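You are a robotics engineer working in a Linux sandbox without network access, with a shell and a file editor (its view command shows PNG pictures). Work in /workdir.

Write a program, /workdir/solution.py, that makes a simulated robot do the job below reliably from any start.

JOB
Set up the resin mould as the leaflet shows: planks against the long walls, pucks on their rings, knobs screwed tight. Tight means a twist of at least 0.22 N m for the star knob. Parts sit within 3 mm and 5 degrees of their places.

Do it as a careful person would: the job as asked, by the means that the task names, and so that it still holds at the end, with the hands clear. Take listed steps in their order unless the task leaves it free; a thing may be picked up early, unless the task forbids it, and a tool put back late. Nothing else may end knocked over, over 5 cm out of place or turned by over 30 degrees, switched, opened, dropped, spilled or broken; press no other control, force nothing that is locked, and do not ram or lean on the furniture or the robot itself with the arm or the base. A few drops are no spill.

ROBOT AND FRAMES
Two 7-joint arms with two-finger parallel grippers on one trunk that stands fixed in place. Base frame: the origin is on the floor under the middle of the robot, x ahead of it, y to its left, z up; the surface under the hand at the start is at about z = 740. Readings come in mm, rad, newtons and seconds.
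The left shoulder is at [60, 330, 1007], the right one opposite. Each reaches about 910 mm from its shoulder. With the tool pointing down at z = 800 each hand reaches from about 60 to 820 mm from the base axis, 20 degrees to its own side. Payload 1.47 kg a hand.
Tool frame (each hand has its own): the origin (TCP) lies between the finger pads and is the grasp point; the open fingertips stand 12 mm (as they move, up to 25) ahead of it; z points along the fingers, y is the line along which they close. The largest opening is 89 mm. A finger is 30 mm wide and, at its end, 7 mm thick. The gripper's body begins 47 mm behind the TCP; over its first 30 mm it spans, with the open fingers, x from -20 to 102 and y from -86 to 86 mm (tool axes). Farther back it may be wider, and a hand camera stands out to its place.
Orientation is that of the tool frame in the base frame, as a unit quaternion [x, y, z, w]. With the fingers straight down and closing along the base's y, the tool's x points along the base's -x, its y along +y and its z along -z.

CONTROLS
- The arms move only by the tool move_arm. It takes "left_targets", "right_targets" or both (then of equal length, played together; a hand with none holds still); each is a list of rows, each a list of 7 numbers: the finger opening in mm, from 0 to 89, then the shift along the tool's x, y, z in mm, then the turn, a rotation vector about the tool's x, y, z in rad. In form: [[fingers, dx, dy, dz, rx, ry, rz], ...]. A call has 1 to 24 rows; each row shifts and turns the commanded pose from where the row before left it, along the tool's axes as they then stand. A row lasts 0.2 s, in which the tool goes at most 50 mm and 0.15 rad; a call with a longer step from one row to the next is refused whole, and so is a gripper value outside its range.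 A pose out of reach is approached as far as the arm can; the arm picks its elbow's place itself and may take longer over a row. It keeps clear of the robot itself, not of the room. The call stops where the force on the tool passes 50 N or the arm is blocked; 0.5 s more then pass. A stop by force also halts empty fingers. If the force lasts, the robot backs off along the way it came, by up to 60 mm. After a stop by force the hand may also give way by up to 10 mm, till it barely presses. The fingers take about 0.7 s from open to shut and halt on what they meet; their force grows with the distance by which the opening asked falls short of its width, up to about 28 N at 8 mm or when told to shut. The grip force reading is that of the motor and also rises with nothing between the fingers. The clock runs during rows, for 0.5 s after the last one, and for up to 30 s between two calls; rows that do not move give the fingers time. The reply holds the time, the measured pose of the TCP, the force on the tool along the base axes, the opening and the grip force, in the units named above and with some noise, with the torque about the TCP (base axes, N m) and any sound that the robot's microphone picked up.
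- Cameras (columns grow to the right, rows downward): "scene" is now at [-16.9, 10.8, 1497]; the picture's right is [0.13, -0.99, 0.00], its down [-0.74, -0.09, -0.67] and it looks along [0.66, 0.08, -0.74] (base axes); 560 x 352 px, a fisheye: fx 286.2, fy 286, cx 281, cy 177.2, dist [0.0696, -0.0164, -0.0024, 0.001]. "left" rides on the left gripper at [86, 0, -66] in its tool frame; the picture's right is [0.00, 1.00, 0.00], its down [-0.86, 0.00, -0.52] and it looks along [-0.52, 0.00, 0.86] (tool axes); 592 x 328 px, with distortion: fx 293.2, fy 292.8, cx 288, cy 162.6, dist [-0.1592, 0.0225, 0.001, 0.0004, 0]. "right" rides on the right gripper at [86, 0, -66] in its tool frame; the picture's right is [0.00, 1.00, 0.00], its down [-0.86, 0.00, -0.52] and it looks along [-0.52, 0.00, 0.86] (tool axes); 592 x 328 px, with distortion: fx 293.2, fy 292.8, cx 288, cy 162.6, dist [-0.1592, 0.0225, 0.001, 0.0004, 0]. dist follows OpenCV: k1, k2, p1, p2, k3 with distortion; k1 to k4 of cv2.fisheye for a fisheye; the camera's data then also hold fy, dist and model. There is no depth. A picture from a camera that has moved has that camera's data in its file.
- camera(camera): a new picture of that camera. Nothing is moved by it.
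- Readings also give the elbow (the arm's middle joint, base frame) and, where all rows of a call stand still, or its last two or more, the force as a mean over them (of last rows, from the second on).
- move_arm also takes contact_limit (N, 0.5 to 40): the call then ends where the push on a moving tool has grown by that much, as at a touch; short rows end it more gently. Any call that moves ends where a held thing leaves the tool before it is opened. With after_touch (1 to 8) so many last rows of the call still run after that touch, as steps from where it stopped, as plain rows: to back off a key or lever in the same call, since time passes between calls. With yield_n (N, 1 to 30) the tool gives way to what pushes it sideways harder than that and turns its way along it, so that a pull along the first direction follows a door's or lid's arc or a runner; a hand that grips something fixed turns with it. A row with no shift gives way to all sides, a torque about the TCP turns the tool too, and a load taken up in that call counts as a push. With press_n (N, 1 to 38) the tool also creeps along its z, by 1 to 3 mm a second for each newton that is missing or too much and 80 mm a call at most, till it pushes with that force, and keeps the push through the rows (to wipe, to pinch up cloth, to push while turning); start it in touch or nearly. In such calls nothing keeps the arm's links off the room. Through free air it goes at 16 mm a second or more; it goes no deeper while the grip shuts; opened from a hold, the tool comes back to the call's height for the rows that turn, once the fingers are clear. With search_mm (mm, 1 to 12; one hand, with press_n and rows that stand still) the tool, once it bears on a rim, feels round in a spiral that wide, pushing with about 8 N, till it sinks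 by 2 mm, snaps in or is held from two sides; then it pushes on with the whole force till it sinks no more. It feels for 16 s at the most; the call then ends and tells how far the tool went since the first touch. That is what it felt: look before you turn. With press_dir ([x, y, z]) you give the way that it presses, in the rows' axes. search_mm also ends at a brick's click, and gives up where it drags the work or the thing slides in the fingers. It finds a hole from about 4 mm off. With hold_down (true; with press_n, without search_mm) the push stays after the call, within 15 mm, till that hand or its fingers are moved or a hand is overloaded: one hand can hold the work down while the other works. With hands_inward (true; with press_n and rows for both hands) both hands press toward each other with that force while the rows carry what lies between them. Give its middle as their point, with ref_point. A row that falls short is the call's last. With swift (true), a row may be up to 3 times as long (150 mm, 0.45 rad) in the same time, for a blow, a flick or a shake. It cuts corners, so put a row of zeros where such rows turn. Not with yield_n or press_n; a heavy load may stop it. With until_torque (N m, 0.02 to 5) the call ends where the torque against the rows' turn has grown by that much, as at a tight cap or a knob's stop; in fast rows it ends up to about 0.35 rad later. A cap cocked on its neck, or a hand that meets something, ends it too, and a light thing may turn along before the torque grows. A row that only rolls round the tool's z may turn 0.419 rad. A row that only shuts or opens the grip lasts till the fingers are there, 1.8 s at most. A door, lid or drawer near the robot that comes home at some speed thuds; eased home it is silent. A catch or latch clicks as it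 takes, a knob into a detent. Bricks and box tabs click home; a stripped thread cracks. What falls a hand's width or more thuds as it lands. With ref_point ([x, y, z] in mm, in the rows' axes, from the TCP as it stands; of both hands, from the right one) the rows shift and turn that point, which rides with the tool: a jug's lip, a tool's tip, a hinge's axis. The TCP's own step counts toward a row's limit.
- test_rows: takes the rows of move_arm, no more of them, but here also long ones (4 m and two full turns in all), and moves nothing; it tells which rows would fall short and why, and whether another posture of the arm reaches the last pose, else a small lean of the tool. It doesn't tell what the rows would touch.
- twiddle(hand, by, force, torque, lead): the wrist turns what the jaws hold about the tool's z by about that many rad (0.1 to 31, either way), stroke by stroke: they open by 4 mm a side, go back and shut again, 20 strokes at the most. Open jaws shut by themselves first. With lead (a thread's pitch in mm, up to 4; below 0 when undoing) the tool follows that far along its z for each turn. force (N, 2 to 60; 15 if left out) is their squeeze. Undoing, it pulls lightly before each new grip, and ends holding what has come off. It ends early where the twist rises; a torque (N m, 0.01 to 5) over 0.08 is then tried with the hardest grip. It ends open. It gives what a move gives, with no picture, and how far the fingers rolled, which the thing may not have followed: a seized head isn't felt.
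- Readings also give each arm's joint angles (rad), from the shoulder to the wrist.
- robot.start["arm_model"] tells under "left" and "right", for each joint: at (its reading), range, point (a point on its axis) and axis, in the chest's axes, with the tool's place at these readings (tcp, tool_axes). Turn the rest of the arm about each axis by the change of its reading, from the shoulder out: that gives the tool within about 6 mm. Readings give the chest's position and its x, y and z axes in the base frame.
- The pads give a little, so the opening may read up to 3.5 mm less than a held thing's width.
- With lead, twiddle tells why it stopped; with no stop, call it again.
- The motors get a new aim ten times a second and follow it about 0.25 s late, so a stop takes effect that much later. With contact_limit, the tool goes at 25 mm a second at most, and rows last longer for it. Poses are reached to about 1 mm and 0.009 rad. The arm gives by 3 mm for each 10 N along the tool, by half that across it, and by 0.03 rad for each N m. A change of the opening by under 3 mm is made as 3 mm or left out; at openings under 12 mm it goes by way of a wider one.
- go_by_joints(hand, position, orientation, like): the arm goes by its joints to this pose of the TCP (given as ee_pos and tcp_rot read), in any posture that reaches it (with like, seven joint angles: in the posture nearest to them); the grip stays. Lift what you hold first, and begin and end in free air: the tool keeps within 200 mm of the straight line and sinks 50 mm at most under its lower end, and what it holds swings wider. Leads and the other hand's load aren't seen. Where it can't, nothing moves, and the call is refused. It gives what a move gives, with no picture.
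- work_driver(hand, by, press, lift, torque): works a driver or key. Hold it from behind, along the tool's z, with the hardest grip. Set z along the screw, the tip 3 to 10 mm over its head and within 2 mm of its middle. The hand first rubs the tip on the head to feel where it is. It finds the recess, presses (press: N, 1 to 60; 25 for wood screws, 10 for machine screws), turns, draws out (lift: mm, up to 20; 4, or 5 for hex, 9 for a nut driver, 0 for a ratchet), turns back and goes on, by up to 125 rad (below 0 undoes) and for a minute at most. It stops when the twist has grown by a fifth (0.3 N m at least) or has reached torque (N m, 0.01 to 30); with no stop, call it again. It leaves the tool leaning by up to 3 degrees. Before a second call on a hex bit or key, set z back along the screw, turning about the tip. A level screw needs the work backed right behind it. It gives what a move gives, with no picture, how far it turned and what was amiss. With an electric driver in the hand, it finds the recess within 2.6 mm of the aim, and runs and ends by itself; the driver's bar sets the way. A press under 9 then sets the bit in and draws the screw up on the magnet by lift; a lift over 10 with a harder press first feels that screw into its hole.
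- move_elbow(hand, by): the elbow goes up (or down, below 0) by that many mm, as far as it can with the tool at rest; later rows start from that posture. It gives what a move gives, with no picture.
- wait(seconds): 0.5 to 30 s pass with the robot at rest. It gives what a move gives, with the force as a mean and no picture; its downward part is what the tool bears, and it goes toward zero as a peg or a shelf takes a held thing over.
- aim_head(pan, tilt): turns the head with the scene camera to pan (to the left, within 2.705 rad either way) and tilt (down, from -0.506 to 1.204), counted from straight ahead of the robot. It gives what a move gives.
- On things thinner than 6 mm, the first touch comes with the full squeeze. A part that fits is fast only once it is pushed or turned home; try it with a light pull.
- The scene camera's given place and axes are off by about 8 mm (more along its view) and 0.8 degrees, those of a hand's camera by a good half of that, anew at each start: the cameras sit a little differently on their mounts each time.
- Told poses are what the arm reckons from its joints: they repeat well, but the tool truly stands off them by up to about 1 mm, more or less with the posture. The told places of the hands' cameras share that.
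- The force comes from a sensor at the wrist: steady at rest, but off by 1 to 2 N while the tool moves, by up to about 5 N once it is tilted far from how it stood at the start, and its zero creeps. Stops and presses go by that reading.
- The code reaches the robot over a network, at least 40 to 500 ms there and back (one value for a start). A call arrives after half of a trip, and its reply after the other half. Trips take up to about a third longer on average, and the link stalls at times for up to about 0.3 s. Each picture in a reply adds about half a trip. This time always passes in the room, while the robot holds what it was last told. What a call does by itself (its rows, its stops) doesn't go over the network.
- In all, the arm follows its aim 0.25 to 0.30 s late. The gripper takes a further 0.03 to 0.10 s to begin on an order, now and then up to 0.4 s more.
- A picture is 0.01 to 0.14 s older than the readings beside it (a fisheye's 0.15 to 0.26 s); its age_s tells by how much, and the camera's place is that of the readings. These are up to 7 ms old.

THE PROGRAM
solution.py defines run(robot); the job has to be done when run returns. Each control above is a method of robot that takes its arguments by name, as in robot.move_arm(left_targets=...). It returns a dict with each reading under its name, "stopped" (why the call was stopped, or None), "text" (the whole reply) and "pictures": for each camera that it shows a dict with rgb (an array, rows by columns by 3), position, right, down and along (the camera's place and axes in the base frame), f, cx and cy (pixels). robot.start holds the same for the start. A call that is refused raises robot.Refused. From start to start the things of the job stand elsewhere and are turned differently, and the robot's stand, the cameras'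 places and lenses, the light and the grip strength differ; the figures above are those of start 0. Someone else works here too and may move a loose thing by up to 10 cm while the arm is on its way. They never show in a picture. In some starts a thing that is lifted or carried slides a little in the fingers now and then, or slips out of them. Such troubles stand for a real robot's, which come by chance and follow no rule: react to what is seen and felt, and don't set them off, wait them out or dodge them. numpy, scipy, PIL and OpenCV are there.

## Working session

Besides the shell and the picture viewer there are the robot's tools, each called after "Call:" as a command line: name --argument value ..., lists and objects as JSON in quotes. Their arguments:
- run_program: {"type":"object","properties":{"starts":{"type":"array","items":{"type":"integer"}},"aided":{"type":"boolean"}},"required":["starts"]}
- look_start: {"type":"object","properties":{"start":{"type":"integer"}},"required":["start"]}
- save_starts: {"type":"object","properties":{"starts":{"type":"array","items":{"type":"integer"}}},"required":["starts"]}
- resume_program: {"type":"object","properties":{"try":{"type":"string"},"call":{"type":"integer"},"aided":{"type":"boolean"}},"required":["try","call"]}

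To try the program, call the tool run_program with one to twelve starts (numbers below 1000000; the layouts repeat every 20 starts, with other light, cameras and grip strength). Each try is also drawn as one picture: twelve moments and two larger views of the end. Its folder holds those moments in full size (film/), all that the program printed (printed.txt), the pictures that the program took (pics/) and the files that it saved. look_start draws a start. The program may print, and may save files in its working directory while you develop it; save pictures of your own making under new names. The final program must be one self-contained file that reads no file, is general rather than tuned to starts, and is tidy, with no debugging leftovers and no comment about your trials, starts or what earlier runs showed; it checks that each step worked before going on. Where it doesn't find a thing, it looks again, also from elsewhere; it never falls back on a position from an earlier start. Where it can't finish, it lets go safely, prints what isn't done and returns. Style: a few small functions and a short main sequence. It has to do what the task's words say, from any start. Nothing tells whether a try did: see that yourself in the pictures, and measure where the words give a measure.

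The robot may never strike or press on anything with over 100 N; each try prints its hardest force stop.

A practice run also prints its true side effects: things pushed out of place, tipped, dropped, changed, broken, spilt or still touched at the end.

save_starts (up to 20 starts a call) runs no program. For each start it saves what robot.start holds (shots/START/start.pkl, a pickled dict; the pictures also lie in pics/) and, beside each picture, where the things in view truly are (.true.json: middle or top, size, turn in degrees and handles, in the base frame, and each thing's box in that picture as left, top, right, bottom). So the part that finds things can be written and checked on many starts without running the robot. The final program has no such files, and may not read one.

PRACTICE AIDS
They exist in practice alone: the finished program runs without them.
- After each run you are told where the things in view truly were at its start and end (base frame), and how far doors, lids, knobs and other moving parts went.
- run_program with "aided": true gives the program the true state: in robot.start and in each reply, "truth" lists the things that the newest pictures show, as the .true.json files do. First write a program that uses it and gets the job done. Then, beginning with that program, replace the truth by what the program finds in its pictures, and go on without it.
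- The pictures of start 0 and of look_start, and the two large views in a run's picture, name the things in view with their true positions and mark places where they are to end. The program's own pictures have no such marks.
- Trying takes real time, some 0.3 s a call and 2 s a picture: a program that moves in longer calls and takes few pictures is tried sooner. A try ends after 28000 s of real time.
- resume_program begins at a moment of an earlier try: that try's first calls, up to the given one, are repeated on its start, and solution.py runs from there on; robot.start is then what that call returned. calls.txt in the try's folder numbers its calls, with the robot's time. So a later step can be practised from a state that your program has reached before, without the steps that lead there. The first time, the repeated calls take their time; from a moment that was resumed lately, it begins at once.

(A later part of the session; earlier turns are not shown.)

```bash
cd /workdir; cat dev/p1_*.py dev/p2_*.py
```

```text
"""Sets up the resin mould: walls, planks, bow tie, pucks, clamp bars and star knobs, in the leaflet's order.

Lengths are in mm and angles in degrees. A pose is a 4x4 matrix. A part's frame lies in the middle of its
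underside, x along its length. The hand's frame is the tool's, turned so that z points up to the wrist.
"""
from contextlib import suppress
from dataclasses import dataclass, field, replace
from functools import cached_property
from itertools import islice, product, starmap

import cv2
import numpy as np
from numpy.linalg import inv, norm
from scipy import ndimage
from scipy.spatial.transform import Rotation

TABLE = 740.0


class Trouble(Exception):
    """An attempt at a step failed."""


# ---------------------------------------------------------------- poses and boxes

def frame(x=0.0, y=0.0, z=0.0, yaw=0.0, pitch=0.0, roll=0.0):
    pose = np.eye(4)
    pose[:3, :3] = Rotation.from_euler("ZYX", [yaw, pitch, roll], degrees=True).as_matrix()
    pose[:3, 3] = x, y, z
    return pose


def numbers(pose):
    """The arguments of frame() that give this pose."""
    return np.r_[pose[:3, 3], Rotation.from_matrix(pose[:3, :3]).as_euler("ZYX", degrees=True)]


def apply(pose, points):
    return np.asarray(points, float) @ pose[:3, :3].T + pose[:3, 3]


def wrap(angle):
    return (angle + 180.0) % 360.0 - 180.0


def unit(vectors):
    return vectors / (norm(vectors, axis=-1, keepdims=True) + 1e-12)


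def box(x0, x1, y0, y1, z0, z1):
    """A box, as the matrix that maps the cube from -1 to 1 onto it."""
    middle = frame((x0 + x1) / 2, (y0 + y1) / 2, (z0 + z1) / 2)
    return middle @ np.diag([abs(x1 - x0) / 2, abs(y1 - y0) / 2, abs(z1 - z0) / 2, 1])


def gap(some, others):
    """The least distance between two sets of boxes, below 0 where they overlap."""
    a, b = np.broadcast_arrays(np.array(some)[:, None], np.array(others)[None])
    sides = np.concatenate([a[..., :3, :3], b[..., :3, :3]], -1).swapaxes(-1, -2)
    crossed = np.cross(sides[..., :3, None, :], sides[..., None, 3:, :]).reshape(*a.shape[:2], 9, 3)
    axes = unit(np.concatenate([sides, crossed + 1e-6], -2))
    apart = np.abs(axes @ (a - b)[..., :3, 3:]).sum(-1) - np.abs(axes @ sides.swapaxes(-1, -2)).sum(-1)
    return apart.max(-1).min()


def hidden(points, eye, boxes):
    """Which of the points a box hides from the eye."""
    result = np.zeros(len(points), bool)
    for to_cube in map(inv, boxes):
        start = apply(to_cube, eye)
        step = apply(to_cube, points) - start + 1e-9
        low, high = (-1 - start) / step, (1 - start) / step
        enter, leave = np.minimum(low, high).max(1), np.maximum(low, high).min(1)
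        result |= (enter < leave) & (enter < 0.995) & (leave > 0)
    return result


def tip_reach(opening):
    """How far the fingertips stand ahead of the grasp point."""
    return np.sqrt(55.0 ** 2 - (opening / 2 - 9) ** 2) - 30


def hand_boxes(opening):
    """Pads, finger backs, knuckles and links, then the gripper's body and its camera."""
    pad, tip = opening / 2, -tip_reach(opening)
    finger = [(15, 0, 7, 0, 38), (12, 7, 13.5, 10, 38), (15, 0, 18, 38, 55), (9, 18, 52, 54, 95)]
    boxes = [box(-x, x, side * (pad + y0), side * (pad + y1), tip + z0, tip + z1)
             for x, y0, y1, z0, z1 in finger for side in (1, -1)]
    return np.array(boxes + [box(-22, 32, -56, 56, 47, 80), box(-56, 40, -56, 56, 78, 250),
                             box(70, 104, -18, 18, 58, 110)])


# ---------------------------------------------------------------- the parts

def rectangle(length, width):
    return np.array([(1, -1), (1, 1), (-1, 1), (-1, -1)]) * (length / 2, width / 2)


def circle(radius, x=0.0, y=0.0, lobes=0.0):
    angle = np.linspace(0, 2 * np.pi, 48, endpoint=False)
    return (radius + lobes * np.cos(6 * angle))[:, None] * np.c_[np.cos(angle), np.sin(angle)] + (x, y)


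def plank_outline(right, left):
    """The straight edge, and the live edge with its widths at even steps to the right and left of the pocket."""
    stations = np.linspace(119.3, 10.5, len(right))
    return np.vstack([[(119.3, -26)], np.c_[stations, right], [(14.7, 7.3), (-14.7, 7.3)],
                      np.c_[-stations[::-1], left], [(-119.3, -26)]])


@dataclass(eq=False)
class Kind:
    name: str
    outline: np.ndarray         # of the top face, anticlockwise
    height: float
    colour: tuple               # ranges of purple, blue and brightness against the table's green; one set or two
    turn: int = 180             # the least turn that leaves it unchanged
    foot: float = 0.0           # the height at which its sides end
    plain: bool = True          # whether its sides have the colour of its top
    holes: list = field(default_factory=list)           # outlines on its top
    hub: list = field(default_factory=list)             # outlines on its underside
    lie: np.ndarray = field(default_factory=frame)      # its pose in the part's frame
    stands_as: "Kind" = None                            # what it is before it falls over

    @property
    def half(self):
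        return self.outline.max(0)

    def fallen(self, name, lie, turn=360, hub=()):
        return replace(self, name=name, lie=lie, turn=turn, hub=list(hub), stands_as=self)


RED = (0.58, 9), (-9, -0.15), (-9, 9)
WHITE = (0.15, 0.65), (-0.33, 0.15), (0.2, 9)
BLACK = (0.15, 0.75), (-0.3, 0.3), (-9, -0.1)
BRASS = (-9, 0.1), (-9, -0.4), (-9, 9)
SLOT = np.array([(132.5, 6), (132.5, 2), (119.5, 2), (119.5, 6)])
GROOVE = np.array([(82.5, 144.5), (69.5, 144.5), (69.5, 132.5)])
GROOVES = np.vstack([GROOVE, GROOVE[::-1] * (-1, 1), -GROOVE, GROOVE[::-1] * (1, -1)])
RINGS = [circle(14.5, x, -6) for x in (68, -68)]
BASE = Kind("base", rectangle(240, 320), 18, WHITE, plain=False, holes=[GROOVES, rectangle(139, 239)])
LEAFLET = Kind("leaflet", rectangle(420, 30), 0, WHITE)
LONG_WALL = Kind("long wall", np.vstack([[(144, -6), (144, 6)], SLOT, SLOT[::-1] * (-1, 1), [(-144, 6), (-144, -6)]]),
                 41.3, RED, turn=360)
SHORT_WALL = Kind("short wall", rectangle(147, 12), 41.3, RED)
PALE_PLANK = Kind("pale plank", plank_outline([15, 14.3, 13.6, 15.6, 18.6, 21, 25.8, 26.2, 25.6, 26],
                                              [25.4, 24.6, 20.7, 19.2, 19.1, 18.3, 18.5, 19.3, 18.7, 19]),
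                  20, ((0.1, 0.55), (-0.9, -0.22), (0.33, 9)), turn=360, plain=False, holes=RINGS)
DARK_PLANK = Kind("dark plank", plank_outline([18.6, 19.8, 19.1, 19, 19.1, 18.6, 19.8, 21.7, 24.1, 26],
                                              [25.5, 26.4, 26, 24.5, 21.5, 17.2, 15, 13.7, 13.3, 15]),
                  20, ((0.25, 0.9), (-1.0, -0.18), (-9, 0.4)), turn=360, plain=False, holes=RINGS)
BOW_TIE = Kind("bow tie", np.array([(36, -14), (36, 14), (0, 6), (-36, 14), (-36, -14), (0, -6)]), 16,
               ((0.45, 9), (-9, -0.3), (-9, 0.5)))
PUCK = Kind("puck", circle(13.3), 17, ((-9, 9), (0.35, 9), (-9, 9)), turn=15, foot=0.8)
BAR = Kind("clamp bar", rectangle(244, 28), 14, ((0.22, 0.65), (-0.2, 0.2), (0.05, 9)), plain=False,
           holes=[circle(4.8, x) for x in (105, -105)])
KNOB = Kind("star knob", circle(15.9, lobes=-1.7), 21, BLACK + BRASS, turn=60, foot=8.0, holes=[circle(5.15)[4::8]])
WALLS, PLANKS = (LONG_WALL, SHORT_WALL), (PALE_PLANK, DARK_PLANK)
LYING = [Kind("lying " + wall.name, rectangle(2 * wall.half[0], 41.5), 11.5, RED, turn=360, stands_as=wall)
         for wall in WALLS]         # a lying wall's top faces along its y
PUCK_ON_SIDE = PUCK.fallen("puck on its side", frame(z=14, pitch=90) @ frame(z=-8.5))
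KNOB_ON_LOBE = KNOB.fallen("tipped star knob", frame(-11, 0, 6.8, pitch=49) @ frame(yaw=30))
KNOB_ON_LOBES = KNOB.fallen("tilted star knob", frame(-9.5, 0, 5.9, pitch=41))
KNOB_ON_SIDE = KNOB.fallen("star knob on its side", frame(z=16, pitch=90) @ frame(z=-14.5, yaw=30), hub=[circle(8)])
UPTURNED_KNOB = KNOB.fallen("upturned star knob", frame(z=21, pitch=180), turn=60, hub=[circle(8), *KNOB.holes])
FALLEN = LYING + [PUCK_ON_SIDE, KNOB_ON_LOBE, KNOB_ON_LOBES, KNOB_ON_SIDE, UPTURNED_KNOB]
STUDS = [(x, y) for x in (105, -105) for y in (68, -68)]
STUD_TOP = 81.0
TABLE_TOP = box(0, 2000, -2000, 2000, 0, TABLE)


@dataclass(eq=False)
class Part:
    kind: Kind
    pose: np.ndarray
    score: float = 1.0                              # how well the pictures showed it
    fitted: list = field(default_factory=list)      # parts that sit in it, with poses in its frame

    @property
    def upright(self):
        return self.kind.stands_as or self.kind

    def is_raised(self):
        return self.pose[2, 3] > TABLE + 5

    def is_at(self, other):
        return self.upright is other.upright and norm((self.pose - other.pose)[:3, 3]) < 22

    def members(self):
        return [self] + [Part(part.kind, self.pose @ part.pose) for part in self.fitted]

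    def area(self, margin=0.0):
        """The corners of its place on the table."""
        return apply(self.pose, np.c_[rectangle(*2 * (self.kind.half + margin)), np.zeros(4)])[:, :2]

    def covers(self, point):
        return cv2.pointPolygonTest(self.area().astype(np.float32), tuple(point), False) > 0

    def clashes_with(self, other):
        """Whether the other part's middle would lie inside this one."""
        level = abs(other.pose[2, 3] - self.pose[2, 3]) < 3
        return level and other.kind is not LEAFLET and self.covers(other.pose[:2, 3])

    def lies_within(self, outline):
        """How far its corners lie inside an outline."""
        return min(cv2.pointPolygonTest(outline.astype(np.float32), tuple(corner), True) for corner in self.area())

    def rests_on(self, boxes):
        """Whether it lies on one of the boxes, the table or a flat thing on that; a stud is too thin to bear it."""
        broad = [b for b in boxes if norm(b[:3, 0]) > 5]
        return -3 < self.pose[2, 3] - TABLE < 24 or (self.is_raised() and gap(self.boxes(), broad + [TABLE_TOP]) < 13)

    def boxes(self):
        x, y = self.kind.half
        if self.kind is LEAFLET:
            facing = frame(yaw=0 if self.pose[:2, 1] @ self.pose[:2, 3] > 0 else 180)
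            return [self.pose @ facing @ frame(0, -y, 0, roll=-22) @ box(-x, x, 0, 6, 0, 300)]
        boxes = [self.kind.lie @ box(-x, x, -y, y, 0, self.kind.height)]
        if self.kind is BASE:
            boxes += [box(x - 4, x + 4, y - 4, y + 4, 0, STUD_TOP) for x, y in STUDS]
        return list(self.pose @ np.array(boxes + boxes_of(self.fitted)))


def boxes_of(parts):
    return [b for part in parts for b in part.boxes()]


# ---------------------------------------------------------------- seeing

ON_TABLE = np.array([4, 4, 0, 2.5, 0, 0])       # how far a first guess at a pose may be off, in frame()'s terms
MOUNT = np.array([4, 4, 4, 0.6, 0.6, 0.6])
MOUNT_GUESSES = [frame()] + [frame(*guess) for guess in np.random.default_rng(0).normal(size=(11, 6)) * MOUNT]


def camera_pose(data):
    pose = frame(*data["position"])
    pose[:3, :3] = Rotation.from_matrix(np.c_[data["right"], data["down"], data["along"]]).as_matrix()
    return pose


def sample(image, pixels):
    pixels = pixels.astype(np.float32)
    return cv2.remap(image, pixels[..., 0], pixels[..., 1], cv2.INTER_CUBIC, borderMode=cv2.BORDER_REPLICATE)


class Picture:
    def __init__(self, data, pose, hand=None, opening=0.0):
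        self.data, self.pose, self.hand = data, pose, hand
        self.rgb = data["rgb"].astype(np.float32)
        self.light = 330 * (self.rgb / 255) ** 1.5
        self.fingers = [] if hand is None else list(hand @ hand_boxes(opening)[:8])

    def project(self, points, shift=np.eye(4)):
        """The pixels of points, with the camera shifted on its mount."""
        local, k = apply(inv(self.pose @ shift), points), self.data["dist"]
        flat = local[..., :2] / np.maximum(local[..., 2:], 1e-3)
        r2 = np.clip((flat ** 2).sum(-1, keepdims=True), 1e-12, 100)
        if self.data["model"] == "fisheye":
            angle = np.arctan(np.sqrt(r2))
            flat = flat * angle * np.polyval([*k[::-1], 1], angle ** 2) / np.sqrt(r2)
        else:
            skew = np.array([k[3], k[2]])
            flat = flat * (np.polyval([k[4], k[1], k[0], 1], r2) + 2 * (flat @ skew)[..., None]) + r2 * skew
        return flat * (self.data["f"], self.data["fy"]) + (self.data["cx"], self.data["cy"])

    def sees(self, points, boxes=()):
        pixels = self.project(points)
        seen = ((pixels > 3) & (pixels < np.array(self.rgb.shape[1::-1]) - 4)).all(1)
        seen[seen] = ~hidden(points[seen], self.pose[:3, 3], self.fingers + list(boxes))
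        return seen

    def tones(self, blur):
        """How purple, blue and bright each pixel is."""
        logs = np.log(cv2.GaussianBlur(self.rgb, (0, 0), blur) + 2)
        return logs @ np.array([(1, -2, 1), (-1, 0, 1), (1 / 3, 1 / 3, 1 / 3)]).T

    @cached_property
    def green(self):
        """Where the table shows: it is the least purple thing in sight, whatever the camera's colour cast."""
        purple, blue, bright = self.tones(2.0).transpose(2, 0, 1)
        lit = bright > np.log(35)
        table = lit & (purple < np.percentile(purple[lit], 2) + 0.1)
        usual = np.median(purple[table]), np.median(blue[table])
        purple, blue, _ = self.tones(0.9).transpose(2, 0, 1)
        return lit & (purple < usual[0] + 0.2) & (np.abs(blue - usual[1]) < 0.25)

    @cached_property
    def colours(self):
        """The tones of each pixel against those of the table around it."""
        tones = self.tones(0.6)
        sums = np.dstack([tones, np.ones(tones.shape[:2])]) * self.green[..., None]
        sums = cv2.GaussianBlur(sums, (0, 0), 40) + 0.02 * sums.mean((0, 1)) + 1e-9
        return tones - sums[..., :3] / sums[..., 3:]

    def shows(self, kind, points):
        """How well the picture has the kind's colour at these points, from 0 to 1."""
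        low, high = np.reshape(np.transpose(kind.colour), (2, -1, 1, 1, 3))
        match = np.clip(0.5 + np.minimum(self.colours - low, high - self.colours).min(3).max(0) / 0.1, 0, 1)
        return ndimage.map_coordinates(match, self.project(points).T[::-1], order=1)

    def edge_profiles(self, pixels, normals, reach):
        """The strength of edges across each pixel, at half-pixel steps up to reach on either side."""
        across = np.arange(-reach - 0.5, reach + 0.6, 0.5)[:, None] * normals[:, None]
        along = normals[:, None, ::-1] * (1, -1)
        strip = sum(sample(self.light, pixels[:, None] + across + step * along) for step in (-1.2, 0, 1.2)) / 3
        return norm(strip[:, 2:] - strip[:, :-2], axis=2)


def rim(outline, spacing):
    """Evenly spread points on an outline and its directions there."""
    corners = np.vstack([outline, outline[:1]])
    lengths = np.r_[0, np.cumsum(norm(np.diff(corners, axis=0), axis=1))]
    count = round(lengths[-1] / spacing)
    stations = (np.arange(count) + 0.5) * lengths[-1] / count
    side = np.searchsorted(lengths, stations) - 1
    directions = unit(corners[side + 1] - corners[side])
    return corners[side] + (stations - lengths[side])[:, None] * directions, directions


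def visible_edges(picture, part, boxes):
    """Points on the part's edges that the picture should show and their directions, in the part's frame."""
    points, directions, spacing = [], [], 3.0 if part.kind.half[1] > 100 else 1.5
    for kind, pose in [(part.kind, part.kind.lie)] + [(other.kind, other.pose) for other in part.fitted]:
        eye = apply(inv(part.pose @ pose), picture.pose[:3, 3])
        tops, bottoms = product([kind.outline] + kind.holes, [kind.height]), product(kind.hub, [0])
        for outline, z in (kind.outline, kind.foot), *tops, *bottoms:
            at, along = rim(outline, spacing)
            facing = ((eye[:2] - at) * along[:, ::-1] * (1, -1)).sum(1) > 0.15 * abs(eye[2])
            shown = (facing & (outline is kind.outline or z == 0)) | ((eye[2] > z) == (z == kind.height))
            points.append(apply(pose, np.c_[at, np.full(len(at), z)])[shown])
            directions.append(along[shown] @ pose[:3, :2].T)
    points, directions = np.vstack(points), np.vstack(directions)
    seen = picture.sees(apply(part.pose, points), boxes)
    return points[seen], directions[seen]


def edge_evidence(picture, part, state, boxes, reach):
    """For points on a part's edges: the edge profile across each, by how many pixels each entry of the state
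    shifts it, and whether it runs along the part."""
    def pixels(state, points):
        return picture.project(apply(part.pose @ frame(*state[:6]), points), frame(*state[6:]))

    points, directions = visible_edges(picture, replace(part, pose=part.pose @ frame(*state[:6])), boxes)
    at = pixels(state, points)
    normals = unit(pixels(state, points + 0.1 * directions) - at)[:, ::-1] * (1, -1)
    slopes = [((pixels(state + 0.01 * step, points) - at) * normals).sum(1) / 0.01 for step in np.eye(12)]
    profiles = picture.edge_profiles(at, normals, reach) if len(at) else np.zeros((0, 4 * reach + 1))
    return profiles, np.array(slopes).T, np.abs(directions[:, 0]) > 0.7


def best_guess(profiles, slopes, weights, spread):
    """The state that lays most model edges on edges of the picture, by a narrowing random search."""
    random, best = np.random.default_rng(0), np.zeros(12)
    rows, middle = random.choice(len(profiles), 300, p=weights), profiles.shape[1] // 2
    for scale in (1.3, 0.7, 0.35, 0.18, 0.08):
        smooth = ndimage.gaussian_filter1d(profiles / (profiles + 20), 0.5 + 3 * scale, axis=1)
        smooth[:, [0, -1]] = 0
        guesses = best + random.normal(size=(2500, 12)) * spread * scale
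        columns = np.clip(np.rint(2 * guesses @ slopes[rows].T).astype(int) + middle, 0, 2 * middle)
        best = guesses[(smooth[rows, columns].mean(1) - 0.002 * ((guesses / spread) ** 2).sum(1)).argmax()]
    return best


def align(pictures, part, spread, boxes=(), mount=np.zeros(6)):
    """Fits a part's edges to pictures. Gives its pose, the share of its edges found and the camera's shift."""
    state, spread, share = np.zeros(12), np.r_[spread, mount] + 1e-4, 0.0
    for reach in (40, 3, 2, 2, 2):
        evidence = [edge_evidence(picture, part, state, boxes, reach) for picture in pictures]
        profiles, slopes, lengthwise = map(np.concatenate, zip(*evidence))
        if len(profiles) < 15:
            return part.pose, 0.0, np.eye(4)
        votes = 1 / (np.where(lengthwise, lengthwise.sum(), (~lengthwise).sum()) + 20)
        if reach == 40:
            state = best_guess(profiles, slopes, votes / votes.sum(), spread)
            continue
        peak = profiles[:, 1:-1].argmax(1) + 1
        before, top, after = (profiles[np.arange(len(peak)), peak + i] for i in (-1, 0, 1))
        offset = (peak + 0.5 * (before - after) / np.minimum(before - 2 * top + after, -1e-6)) / 2 - reach
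        sharp = (top >= np.maximum(before, after)) & (top > 5)
        offset, change = np.where(sharp, offset, 0), np.zeros(12)
        trust = 60 * len(pictures) * votes * sharp * top / (top + 20)
        for _ in range(5):
            weight = trust / (1 + ((offset - slopes @ change) / (0.2 * reach)) ** 2)
            change = np.linalg.solve(slopes.T * weight @ slopes + np.diag(spread ** -2),
                                     slopes.T * weight @ offset - state / spread ** 2)
        state = state + change
        share = np.average(sharp & (np.abs(offset - slopes @ change) < 1.0), weights=votes)
    return part.pose @ frame(*state[:6]), share, frame(*state[6:])


def beside(outline, distance, z):
    """Points at a height that lie a distance outside an outline."""
    points, directions = rim(outline, 4.0)
    return np.c_[points + distance * directions[:, ::-1] * (1, -1), np.full(len(points), z)]


def colour_fit(pictures, part, boxes):
    """How much better the pictures show a part's colour on it than on the ground around it, 1 at best."""
    on, around = [], []
    for picture, member in product(pictures, part.members()):
        kind, fallen = member.kind, member.kind in FALLEN
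        inner = [beside(kind.outline, -3, kind.height + 0.5 - 5 * fallen)] + [beside(o, -2, 2) for o in kind.hub]
        inner, outer = apply(member.pose @ kind.lie, np.vstack(inner)), apply(member.pose, beside(kind.outline, 5, 1))
        on.extend(picture.shows(kind, inner[picture.sees(inner, boxes if fallen else boxes + part.boxes())]))
        around.extend(picture.shows(kind, outer[picture.sees(outer, boxes + part.boxes())]))
    return sum(on) / (len(on) + 1) - sum(around) / (len(around) + 1)


def is_reversed(pictures, part, boxes):
    """Whether a part is a long wall whose top is notched on the side that its pose takes to be plain."""
    contrast = 0.0
    for picture, end in product(pictures, (1, -1) if part.kind is LONG_WALL else ()):
        points = apply(part.pose, list(product((126 * end, 113 * end), (4, -4), [LONG_WALL.height])))
        if picture.sees(points, boxes).all():
            at_slot, beside_slot = sample(picture.rgb, picture.project(points).reshape(2, 2, 2))
            contrast += norm(at_slot - beside_slot, axis=1) @ (-1, 1)
    return contrast > 15


def refine(pictures, part, boxes, aslant=False):
    """Fits a resting part to pictures, whichever way it is turned. Gives it anew, with a score for the fit."""
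    half = part.kind.half
    spread = ON_TABLE * (1.3, 1.3, 0, max(1, 150 / half[0]), 0, 0)
    spread += aslant * np.r_[0, 0, 8, 0, np.clip(150 / half, 4, 12)]

    def fit(turn, pitch):
        turned = Part(part.kind, part.pose @ frame(yaw=turn, pitch=pitch))
        for scale in (1, 1, 0.4) if aslant else (1,):
            turned.pose, share, _ = align(pictures, turned, scale * spread, boxes)
        return replace(turned, score=(share + colour_fit(pictures, turned, boxes)) / 2)

    turns = range(0, part.kind.turn, 30 if half[0] < 20 else 180)
    pitches = (0, -18, 18) if aslant and half[0] > 20 else (0,)
    best = max(starmap(fit, product(turns, pitches)), key=lambda fit: fit.score)
    return replace(best, pose=best.pose @ frame(yaw=180 * is_reversed(pictures, best, boxes)))


def table_outline(picture):
    """The corners of the green table top."""
    green = ndimage.binary_opening(picture.green, iterations=2)
    _, labels, stats, _ = cv2.connectedComponentsWithStats(green.astype(np.uint8))
    green &= stats[labels, cv2.CC_STAT_AREA] > 500
    cells = np.mgrid[0:1400:5, -1200:1200:5, TABLE:TABLE + 1].reshape(3, -1).T
    cells = cells[picture.sees(cells)]
    column, row = np.rint(picture.project(cells)).astype(int).T
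    if green[row, column].sum() < 1000:
        raise Trouble("the table is not in sight")
    return cv2.convexHull(cells[green[row, column], :2].astype(np.float32))[:, 0]


class Finder:
    """Lays pictures onto a grid on the table and finds parts there by their colour and outline."""

    def __init__(self, pictures, area, known=(), boxes=(), level=TABLE):
        self.pictures, self.step = pictures, 3.0 if pictures[0].hand is None else 2.0
        corner = area.min(0) - 240
        grid = np.zeros(((area.max(0) + 240 - corner) / self.step).astype(int), np.uint8)
        cv2.fillConvexPoly(grid, ((area - corner) / self.step)[:, ::-1].astype(np.int32), 1)
        self.shape, self.index = grid.shape, np.flatnonzero(grid)
        self.cells = np.c_[np.argwhere(grid) * self.step + corner, np.full(len(self.index), level)]
        self.free = np.ones(len(self.cells), bool)
        self.seen = [picture.sees(self.cells + (0, 0, 15), boxes) for picture in pictures]
        for part in known:
            self.strike_out(part)

    def strike_out(self, part):
        self.free &= (np.abs(apply(inv(part.pose), self.cells)[:, :2]) > part.kind.half + 3).any(1)
        if part.kind in (BASE, LEAFLET) and self.pictures[0].hand is None:
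            self.free &= ~hidden(self.cells, self.pictures[0].pose[:3, 3], part.boxes())

    def template(self, kind, yaws):
        """The grid steps to probes inside and outside the outline at each turn, and the probes' weights."""
        points, directions = rim(kind.outline, max(4.0, kind.half[0] / 20))
        outward = directions[:, ::-1] * (1, -1)
        weights = 1 + np.abs(outward[:, 0]) * (kind.half[0] / kind.half[1] - 1) / 4
        depth = np.resize([4, max(4, kind.half.min() / 8)], len(points))[:, None] * outward
        probes = np.vstack([points - depth, points + 1.5 * depth]) / self.step
        steps = [np.rint(probes @ frame(yaw=yaw)[:2, :2].T).astype(int) @ (self.shape[1], 1) for yaw in yaws]
        return steps, np.r_[weights, -0.6 * weights] / weights.sum()

    def find(self, kind, count, yaws=()):
        levels, match = np.linspace(kind.foot, kind.height, 3) if kind.plain else [kind.height], 0.0045
        for picture, seen in zip(self.pictures, self.seen):
            match += seen * np.min([picture.shows(kind, self.cells + (0, 0, z)) for z in levels], axis=0)
        match /= sum(self.seen) + 0.01
        grid, found = np.full(np.prod(self.shape), 0.3, np.float32), []
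        yaws = yaws or np.arange(0, kind.turn, min(260 / kind.half[0], 15))
        steps, weights = self.template(kind, yaws)
        while len(found) < count and (match * self.free > 0.5).any():
            grid[self.index] = np.where(self.free, match, 0.3)
            starts = np.flatnonzero(match * self.free > 0.5)
            starts = np.random.default_rng(0).permutation(starts)[:2500]
            scores = np.array([grid[self.index[starts, None] + step] @ weights for step in steps])
            if scores.max() < 0.45:
                break
            yaw, start = np.unravel_index(scores.argmax(), scores.shape)
            found.append(Part(kind, frame(*self.cells[starts[start]], yaws[yaw]), score=scores.max()))
            self.strike_out(found[-1])
        for picture, seen in zip(self.pictures, self.seen):
            seen &= ~hidden(self.cells + (0, 0, 15), picture.pose[:3, 3], boxes_of(found))
        return found


def fit_mount(pictures, base, mount):
    """Fits the base and a hand camera's mount to its pictures. Gives the share of edges found and both poses."""
    def remount(mount):
        for picture in pictures:
            picture.pose = picture.hand @ mount
        return mount

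    remount(mount)
    found = Finder(pictures, base.area(55)).find(BASE, 1, [numbers(base.pose)[3]])
    pose, outline = (found + [base])[0].pose, replace(BASE, holes=[])
    for kind, spread in (outline, 1), (outline, 0.6), (BASE, 0.4), (BASE, 0.4):
        pose, share, shift = align(pictures, Part(kind, pose), ON_TABLE * (spread, spread, 0, 0.4, 0, 0), mount=MOUNT)
        mount = remount(mount @ shift)
    return share, pose, mount
```

```bash
cd /workdir; cat dev/p3_*.py dev/p4_*.py dev/p5_*.py
```

```text
# ---------------------------------------------------------------- the arms

FLIP = np.diag([1.0, -1.0, -1.0, 1.0])
ELBOW_UP = [-0.6, -0.5, 0.0, 2.4, 0.0, 1.25, 0.0]       # the joints of either arm at rest


class Hand:
    """One arm with its gripper and camera."""

    def __init__(self, robot, side):
        self.robot, self.side, self.sign = robot, side, 1 if side == "left" else -1
        self.shoulder = np.add(robot.start["chest position"], robot.start["arm_model"][side]["point"][0])
        self.read(robot.start)
        self.grip, self.way = 89.0, None        # the opening asked for, and the plan for the part that it holds
        self.given_mount = inv(self.pose) @ camera_pose(robot.start["pictures"][side])
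        self.mount = self.given_mount

    def read(self, reply):
        tool = frame(*reply[self.side + "_ee_pos"])
        tool[:3, :3] = Rotation.from_quat(reply[self.side + "_tcp_rot"]).as_matrix()
        self.pose = tool @ FLIP
        self.joints = np.array(reply[self.side + "_joint angles"])
        self.opening = reply[self.side + "_opening"]
        self.force = np.array(reply[self.side + "_ft_force"])
        self.torque = np.array(reply[self.side + "_torque"])
        return reply["stopped"]

    def bearing(self, pose):
        x, y = pose[:2, 3] - self.shoulder[:2]
        return np.degrees(np.arctan2(y, x))

    def twist(self, pose):
        """The turn of the last joint: 0 with the camera pointing away from the shoulder."""
        return wrap(np.degrees(np.arctan2(pose[1, 0], pose[0, 0])) - self.bearing(pose))

    def slack(self, pose):
        """How far a pose lies within the arm's stretch and the wrist's ranges, below 0 if it is out of reach."""
        up = pose[:3, 2]
        wrist = pose[:3, 3] + 247 * up - self.shoulder
        wrist -= 76 * unit(wrist - up * (wrist @ up))
        span, out = norm(wrist), unit(wrist * (1, 1, 0))
        spread = np.arccos(np.clip((351 ** 2 + span ** 2 - 298 ** 2) / (2 * 351 * span), -1, 1))
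        bend = np.degrees(np.arctan2(up[2], -up @ out) + np.arcsin(wrist[2] / span) - spread) - 12.7
        return min(643 - span, span - 200, 2 * (bend - 12), 2 * (162 - abs(self.twist(pose))))

    def follow(self, poses, **options):
        """Passes through the poses, one a row, and tells why it stopped early."""
        rows = []
        for before, after in zip([self.pose] + poses, poses):
            step = FLIP @ inv(before) @ after @ FLIP
            rows.append(np.r_[self.grip, step[:3, 3], Rotation.from_matrix(step[:3, :3]).as_rotvec()].tolist())
        for first in range(0, len(rows), 24):
            stopped = self.read(self.robot.move_arm(**{self.side + "_targets": rows[first:first + 24]}, **options))
            if stopped:
                return stopped
        return None

    def path(self, start, end, step=40.0, turn=7.5):
        """Poses on the straight way between two, turning the way round that the last joint allows."""
        twist = self.twist(start)
        if start is self.pose:
            last = np.degrees(self.joints[6]) * self.sign
            twist = last + wrap(twist - last)
        change = numbers(end) - numbers(start)
        change[3] = self.twist(end) + self.bearing(end) - twist - self.bearing(start)
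        count = int(max(norm(change[:3]) / step, norm(change[3:]) / turn)) + 1
        return [frame(*numbers(start) + change * (i + 1) / count) for i in range(count)]

    def move(self, pose, step=40.0, turn=7.5, **options):
        return self.follow(self.path(self.pose, pose, step, turn), **options)

    def press(self, poses):
        """Passes through the poses while it bears down with 5 N."""
        down = FLIP[:3, :3] @ self.pose[:3, :3].T @ (0, 0, -1)
        return self.follow(poses, press_n=5, press_dir=down.tolist())

    def straighten(self, rest):
        """Brings the elbow back over the line from shoulder to hand, where the arm reaches best."""
        if np.abs(self.joints - ELBOW_UP).max() > 0.3:
            turn = Rotation.from_matrix((rest @ FLIP)[:3, :3]).as_quat()
            self.read(self.robot.go_by_joints(hand=self.side, position=rest[:3, 3].tolist(),
                                              orientation=turn.tolist(), like=ELBOW_UP))

    def set_fingers(self, opening):
        self.grip = float(opening)
        self.follow([self.pose])

    def boxes(self):
        return list(self.pose @ hand_boxes(self.opening))

    def look(self):
        self.read(self.robot.wait(seconds=0.5))
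        data = self.robot.camera(camera=self.side)["pictures"][self.side]
        pose = self.pose.copy()
        pose[:3, :3] = (camera_pose(data) @ inv(self.given_mount))[:3, :3]
        return Picture(data, pose @ self.mount, pose, self.opening)


# ---------------------------------------------------------------- choosing a grasp

# For each kind: how high above its underside the fingers may end, and how far from its middle they may hold it.
HOLDS = {LONG_WALL: ((14, 24), (0, 45, 92)), SHORT_WALL: ((12, 22), (8, 25)), PALE_PLANK: ((3,), (0,)),
         DARK_PLANK: ((3,), (0,)), BOW_TIE: ((2.5,), (0,)), PUCK: ((2.5,), (0, 6, 12)), BAR: ((2,), (32,)),
         KNOB: ((6,), (0,)), LYING[0]: ((2,), (-30, -55)), LYING[1]: ((2,), (-45,)),
         PUCK_ON_SIDE: ((8,), (0, 6, -6, 11, -11)), KNOB_ON_SIDE: ((10,), (0, 6, -6)), UPTURNED_KNOB: ((2,), (0,)),
         KNOB_ON_LOBE: ((9,), (0,)), KNOB_ON_LOBES: ((9,), (0,))}
WIDTHS = {BOW_TIE: 19, PUCK: 28, PUCK_ON_SIDE: 28, KNOB: 32, KNOB_ON_SIDE: 35.5, UPTURNED_KNOB: 32,
          KNOB_ON_LOBE: 35.5, KNOB_ON_LOBES: 33.5}
TILTS = 0, 10, 20, 30, 40
CARRY = 97.0                # the height over the table at which a carried part clears the studs
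HANDOVERS = [(0, frame(465, 0, TABLE + 160, yaw, roll=42) @ frame(z=-6)) for yaw in (0, 180)]
# How a small fallen part is set down to stand, or at least to lie nearer to standing.
ROLLS = {PUCK_ON_SIDE: frame(z=16, pitch=-45) @ frame(z=-14), UPTURNED_KNOB: frame(z=19, pitch=-85) @ frame(z=-6.5),
         KNOB_ON_SIDE: KNOB_ON_LOBE.lie @ inv(KNOB_ON_SIDE.lie), KNOB_ON_LOBE: inv(KNOB_ON_LOBE.lie),
         KNOB_ON_LOBES: inv(KNOB_ON_LOBES.lie)}


@dataclass
class Plan:
    cost: float
    hand: Hand
    part: Part
    grasp: np.ndarray       # the hand's pose in the part's frame
    opening: float          # of the fingers before they grasp; 0 if they only drag the part
    start: np.ndarray       # the part's pose before and after, in the turn that suits the grasp
    goal: np.ndarray
    final: bool = True


def width(kind, grasp=np.eye(4)):
    """How wide a part is between the fingers; one that lies on its side may also be held by its two faces."""
    return kind.height if abs(grasp[0, 1]) > 0.7 else WIDTHS.get(kind, 2 * kind.half[1])


def grasps(kind):
    """Poses of the hand on a part, each with a cost; a tilted hand reaches farther."""
    floors, offsets = HOLDS[kind]
    flips = range(0, 360, 90 if kind in (PUCK_ON_SIDE, KNOB_ON_SIDE) else 180 if kind.turn == 360 else 360)
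    for flip, floor, offset, tilt in product(flips, floors, offsets, (-35,) * (kind is UPTURNED_KNOB) + TILTS):
        middle, angle = (floor + kind.height) / 2, np.radians(abs(tilt))
        to_tip = (middle - floor - 15 * np.sin(angle)) / np.cos(angle)
        grasp = frame(yaw=flip) @ frame(offset, 0, middle, pitch=-tilt)
        grasp = grasp @ frame(z=tip_reach(width(kind, grasp)) - to_tip)
        if to_tip > -3:
            yield abs(tilt) / 10 + 0.5 * floors.index(floor) + 2 * offsets.index(offset), grasp


def fingertips(height, heading, tilt):
    """The pose of the hand whose closed fingertips reach down to a height."""
    return frame(z=height + 15 * np.sin(np.radians(tilt)), yaw=heading, pitch=-tilt) @ frame(z=tip_reach(0))


def raised(pose, height):
    return frame(z=height) @ pose


def leaned(pose, angle, pivot):
    """A wall's pose when it leans to one side about a line at this height."""
    return pose @ frame(z=pivot + abs(angle) / 10, roll=angle) @ frame(z=-pivot)


def hover(pose, grasp):
    """The hand's pose when it carries a part over this pose."""
    droop = min(130 * abs(pose[2, 0]), 60)
    return raised(pose, max(TABLE + CARRY + droop - pose[2, 3], 42)) @ grasp


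def best_turn(hand, step, pose, grasp, opening, obstacles, sweep=0):
    """Of a pose's turns by a step, the one in which the hand is most at ease, with its cost."""
    options = [(np.inf, pose)]
    for turn in range(0, 360, step):
        turned = pose @ frame(yaw=turn)
        at = turned @ grasp
        swung = [turned @ frame(yaw=yaw) @ grasp for yaw in {-sweep, sweep}]
        slack = min(map(hand.slack, swung + [hover(turned, grasp)]))
        boxes = at @ hand_boxes(opening)
        if slack > 4 and gap(boxes[:4], [TABLE_TOP]) > 0 and gap(boxes[4:], [TABLE_TOP]) > 8:
            room = gap(boxes, obstacles)
            cost = max(0, 35 - slack) / 4 + max(0, 6 - room) ** 2 / 3 + (abs(hand.twist(at)) / 110) ** 2
            options.append((cost if room > -3 else np.inf, turned))
    return min(options, key=lambda option: option[0])


def cheapest(plans):
    return min((way for way in plans if way.cost < np.inf), key=lambda way: way.cost, default=None)


def plan(hands, part, goals, obstacles):
    """The cheapest way to take a part to one of the goals in one grasp, or None. Each goal comes with a cost."""
    kind, plans = part.kind, []
    takes = [(12, 0, 0), (7, 0, 1.5)] + ([(14, 9, 12), (14, -9, 12)] if kind in WALLS else [])
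    for hand, (cost, grasp) in product(hands, grasps(kind)):
        cost += norm((hand.pose - part.pose)[:2, 3]) / 300

        def take(margin, lean, penalty):
            opening = width(kind, grasp) + margin
            effort, start = best_turn(hand, kind.turn, leaned(part.pose, lean, 28), grasp, opening, obstacles)
            return Plan(cost + effort + penalty, hand, part, grasp, opening, start, start)

        way = cheapest(starmap(take, takes))
        for extra, goal in goals if way else ():
            if goals is HANDOVERS and min((goal @ grasp)[0, 0], goal[1, 2] * hand.sign) < 0:
                continue        # a hand gives a wall from its own side, with its camera ahead
            sweep = 36 if kind is KNOB and goal[2, 3] > TABLE + 65 else 0
            effort, end = best_turn(hand, kind.turn, goal, grasp, width(kind, grasp) + 7, obstacles, sweep)
            plans.append(replace(way, cost=way.cost + effort + extra, goal=end))
    return cheapest(plans)


def plan_lift(hands, part, obstacles):
    return plan(hands, part, [(0, frame(x, 0, 55) @ part.pose) for x in (0, -40)], obstacles)


def plan_with_rest(hands, part, goals, obstacles, places):
    """The first leg of the cheapest way to a goal that sets the part down once and grasps it anew."""
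    def legs():
        for place in places[:160]:
            first = plan(hands, part, [(0, place)], obstacles)
            second = first and plan(hands, Part(part.kind, place), goals, obstacles)
            if second:
                yield replace(first, cost=first.cost + second.cost, final=False)

    return cheapest(islice(legs(), 6))


def plan_pull(hands, part, shift, obstacles):
    """The cheapest way to shift a part under closed fingertips, or None."""
    plans = []
    for hand, tilt in product(hands, TILTS[:4]):
        tips = fingertips(part.kind.height, 0, tilt)
        cost, start = best_turn(hand, 30, part.pose, tips, 0, obstacles)
        if hand.slack(shift @ start @ tips) > 10 and gap(shift @ start @ tips @ hand_boxes(0), obstacles) > 0:
            plans.append(Plan(cost + tilt, hand, part, tips, 0.0, start, shift @ start))
    return cheapest(plans)


def plan_drag(hands, part, obstacles, ground):
    """The shortest pull that leaves room to grasp a part, or None; lengthwise if the part may topple."""
    def room(pose):
        return gap(Part(part.kind, raised(pose, 3)).boxes(), obstacles)

    drags = product((15, 30, 55, 90, 130, 180), (0, 180, 90, 270, 45, 135, 225, 315))
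    for distance, heading in sorted(drags, key=lambda drag: part.kind in WALLS and drag[1] % 180 > 0):
        direction = (part.pose @ frame(yaw=heading))[:3, 0]
        shifts = [frame(*direction * d) for d in np.linspace(0, distance, 10)]
        moved, rooms = Part(part.kind, shifts[-1] @ part.pose), [room(shift @ part.pose) for shift in shifts]
        if moved.lies_within(ground) > 10 and min(rooms) > min(rooms[0], 2) - 1:
            lift, pull = plan_lift(hands, moved, obstacles), plan_pull(hands, part, shifts[-1], obstacles)
            if lift and lift.cost < 14 and pull:
                return pull
    return None


# ---------------------------------------------------------------- the bench

STOCK = {LONG_WALL: 2, SHORT_WALL: 2, PALE_PLANK: 1, DARK_PLANK: 1, BAR: 2, LEAFLET: 1, BOW_TIE: 1, PUCK: 4, KNOB: 4}

LEVELS = 0, 18, 38, 53, 69      # what a part may lie on: the table, the base, a plank, a wall or a bar


class Bench:
    """The robot's hands and what it knows of the table and the things on it."""

    def __init__(self, robot):
        self.robot, self.hands = robot, [Hand(robot, side) for side in ("left", "right")]
        self.table = self.base = self.scene = None
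        self.head_shift = np.eye(4)
        self.loose = []         # things that are not fitted
        self.phantoms = []      # what looked like a part from afar and wasn't there at a close look
        self.misses = 0         # how many grasps in a row have failed

    def other(self, hand):
        return self.hands[hand is self.hands[0]]

    def obstacles(self, but=None):
        base = replace(self.base, fitted=[part for part in self.base.fitted if part is not but])
        return boxes_of(part for part in [base] + self.loose if part is not but)

    def travel(self, hand, pose, load=()):
        """Takes a hand from one raised pose to another, in reach and off the leaflet. Tells whether it arrived."""
        leaflet, boxes = boxes_of(p for p in self.loose if p.kind is LEAFLET), np.array([*hand_boxes(89), *load])

        def route(back):
            stops = [frame(*back * unit((hand.shoulder - end[:3, 3])[:2]), abs(back) / 5) @ end
                     for end in (hand.pose, pose) if back]
            return [p for leg in zip([hand.pose] + stops, stops + [pose]) for p in hand.path(*leg)]

        def margin(poses):
            room = min(gap(p @ boxes, leaflet) for p in poses) if leaflet else np.inf
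            return min(room - 15, *map(hand.slack, poses), 0)

        if hand.follow(max(map(route, (0, 60, 120, 180, -80, -160)), key=margin)):
            raise Trouble(f"the {hand.side} hand was stopped on its way")
        if norm(hand.pose[:3, 3] - pose[:3, 3]) > 6:
            hand.move(pose)
        return norm(hand.pose[:3, 3] - pose[:3, 3]) < 15

    def park(self, hand):
        rest = frame(340, 520 * hand.sign, 1000, 35 * hand.sign)
        if norm(hand.pose[:3, 3] - rest[:3, 3]) > 20:
            self.travel(hand, rest)
        hand.straighten(rest)

    def overview(self):
        """Takes a picture of the whole table, with both hands out of the way."""
        for hand in self.hands:
            self.park(hand)
        self.robot.wait(seconds=0.5)
        data = self.robot.camera(camera="scene")["pictures"]["scene"]
        self.scene = Picture(data, camera_pose(data) @ self.head_shift)

    def find_base(self):
        """The pose of the empty base in the overview."""
        for base in Finder([self.scene], self.table).find(BASE, 1):
            pose = align([self.scene], base, ON_TABLE)[0]
            return pose @ frame(yaw=0 if pose[0, 0] > 0 else 180)
        raise Trouble("the base is not in sight")

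    def fit_base(self, picture, shift, spreads):
        """The base with its parts, fitted to a picture from a shifted pose, with the share of its edges found."""
        base = replace(self.base, pose=self.base.pose @ shift)
        for spread in spreads:
            base.pose, base.score, _ = align([picture], base, ON_TABLE * spread, boxes_of([base] + self.loose))
        return base

    def track_base(self, picture, shifts=(0,)):
        """Follows the base to where a picture clearly shows it, and tells whether it does."""
        base = self.fit_base(picture, frame(), [0.4])
        if base.score < 0.7 or len(shifts) > 1:
            fits = [self.fit_base(picture, frame(x, y), [2, 0.5]) for x, y in product(shifts, shifts)]
            base = max([replace(base, score=base.score + 0.12)] + fits, key=lambda fit: fit.score)
        seen = base.score > 0.7 or base.score + colour_fit([picture], base, boxes_of(self.loose)) > 1
        self.base.pose = base.pose if seen else self.base.pose
        return seen

    def survey(self):
        """Finds the loose things anew in the overview. One that doesn't show stays where it was last seen, and so do
        walls, whose tops look like their bottoms."""
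        before, self.loose = self.loose, [part for part in self.loose if part.is_raised() or part.upright in WALLS]
        known, boxes = [self.base] + self.loose + self.phantoms, boxes_of(self.hands + self.loose)
        finder = Finder([self.scene], self.table, known, boxes)
        for kind, count in STOCK.items():
            count -= sum(part.upright is kind for part in self.loose + self.base.fitted)
            found = finder.find(kind, count)
            unseen = [old for old in before if old.upright is kind and not any(map(old.is_at, found + self.loose))]
            self.loose += (found + unseen)[:max(count, 0)]

    def spot(self, pictures, area, part):
        """The best fit of a part in an area: near its place or not, upright or fallen, flat or on other things."""
        others = [other for other in self.loose + self.base.members()[1:] if other is not part]
        alike = [other for other in others if other.kind.colour == part.kind.colour]
        kinds = [part.upright] + [kind for kind in FALLEN if kind.stands_as is part.upright]
        boxes, best = self.obstacles(but=part), Part(part.kind, part.pose, score=0)

        def guesses():
            yield from product([part], {False, part.is_raised()})
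            for level, kind in product(LEVELS, kinds):
                finder = Finder(pictures, area, alike if level else others, boxes, TABLE + level)
                yield from product(finder.find(kind, 2), {False, level > 0 and kind not in ROLLS})

        for count, (guess, aslant) in enumerate(guesses()):
            fit = refine(pictures, guess, boxes, aslant)
            fit.score -= 0.05 * (fit.kind in FALLEN) + 0.07 * aslant
            apart = all(gap(fit.boxes(), other.boxes()) > -9 for other in alike)
            if apart and fit.score > best.score and fit.rests_on(boxes):
                best = fit
            doubtful = count == 0 and part.kind.half[0] > 60       # a long part also fits when shifted lengthwise
            if best.score > (0.75 if aslant else 0.8) and not doubtful:
                break
        return best if best.score > 0.55 else None

    def is_bare(self, part):
        """Whether the overview shows nothing but the table at a part's place."""
        x, y = part.kind.half + 10
        pixels = self.scene.project(apply(part.pose, np.mgrid[-x:x:5, -y:y:5, 0:1].reshape(3, -1).T))
        return (~ndimage.map_coordinates(self.scene.green, pixels.T[::-1], order=0)).sum() < 12

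    def resting_places(self, part, in_base=True):
        """Free places for a part on the base's floor and on the table, the roomiest and nearest first."""
        kind, obstacles, rated = part.kind, self.obstacles(but=part), []
        for x, yaw in product((-25, 25), (90, -90)) if in_base and part.upright in WALLS else ():
            pose = self.base.pose @ frame(x, 0, BASE.height, yaw)
            if gap(Part(kind, raised(pose, 13)).boxes(), obstacles) > 12:
                rated.append((0, pose))
        for x, y, yaw in product(range(-260, 100, 60), range(-480, 481, 60), range(0, kind.turn, 45)):
            place = Part(kind, self.base.pose @ frame(x, y, 0, yaw))
            room = min(gap(place.boxes(), obstacles), place.lies_within(self.table) - 18)
            if room > 12:
                distance = norm(place.pose[:2, 3] - (350, self.base.pose[1, 3]))
                rated.append((distance + 6 * max(0, 50 - room) + 600 * (not self.is_bare(place)), place.pose))
        return [pose for _, pose in sorted(rated, key=lambda entry: entry[0])]

    def view(self, hand, point, heading, tilt=0.0, distance=260.0):
        """A picture of a point, from as near to the wanted place as the arm reaches."""
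        pose = frame(yaw=hand.bearing(frame(*point)) + heading, pitch=-tilt)
        pose[:3, 3] = point - apply(pose, apply(hand.mount, (0, 0, distance)))
        while hand.slack(pose) < 20 and norm(pose[:2, 3] - hand.shoulder[:2]) > 450:
            pose[:2, 3] -= 10 * unit(pose[:2, 3] - hand.shoulder[:2])
        self.travel(hand, pose)
        return hand.look()

    def calibrate(self, hand):
        """Finds how the hand's camera sits on its mount, and where exactly the base is."""
        views = (-135, 0, 0), (-50, 60, 0), (-50, -60, 0), (0, 0, 30), (60, -50, 0), (140, 50, 0)
        pictures = [self.view(hand, apply(self.base.pose, (-20, y, 18)), heading, tilt) for heading, y, tilt in views]
        self.park(hand)
        for guess in MOUNT_GUESSES:
            share, pose, mount = fit_mount(pictures, self.base, hand.given_mount @ guess)
            if share > 0.85:
                self.base.pose, hand.mount = pose, mount
                return
        raise Trouble(f"the {hand.side} camera's pictures of the base don't agree")

    def calibrate_head(self):
        """Finds how the head's camera sits on its mount, from the base as the hands' cameras have measured it."""
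        self.overview()
        scene, fits = self.scene, []
        rough = self.base.pose @ inv(self.find_base()) @ scene.pose
        for guess in MOUNT_GUESSES:
            scene.pose = rough @ guess
            _, share, shift = align([scene], self.base, np.zeros(6), mount=MOUNT * (1, 1, 3, 1, 1, 1))
            scene.pose = scene.pose @ shift
            fits.append((share + colour_fit([scene], self.base, []), scene.pose))
        scene.pose = max(fits, key=lambda fit: fit[0])[1]
        self.head_shift, self.table = inv(camera_pose(scene.data)) @ scene.pose, table_outline(scene)

    def get_ready(self):
        """Finds the table and the base, and calibrates all three cameras on the base."""
        self.robot.aim_head(pan=0.0, tilt=0.93)
        self.overview()
        self.table = table_outline(self.scene)
        self.base = Part(BASE, self.find_base())
        self.survey()
        for hand in self.hands:
            self.calibrate(hand)
        self.calibrate_head()
        self.loose = []
        self.survey()
```

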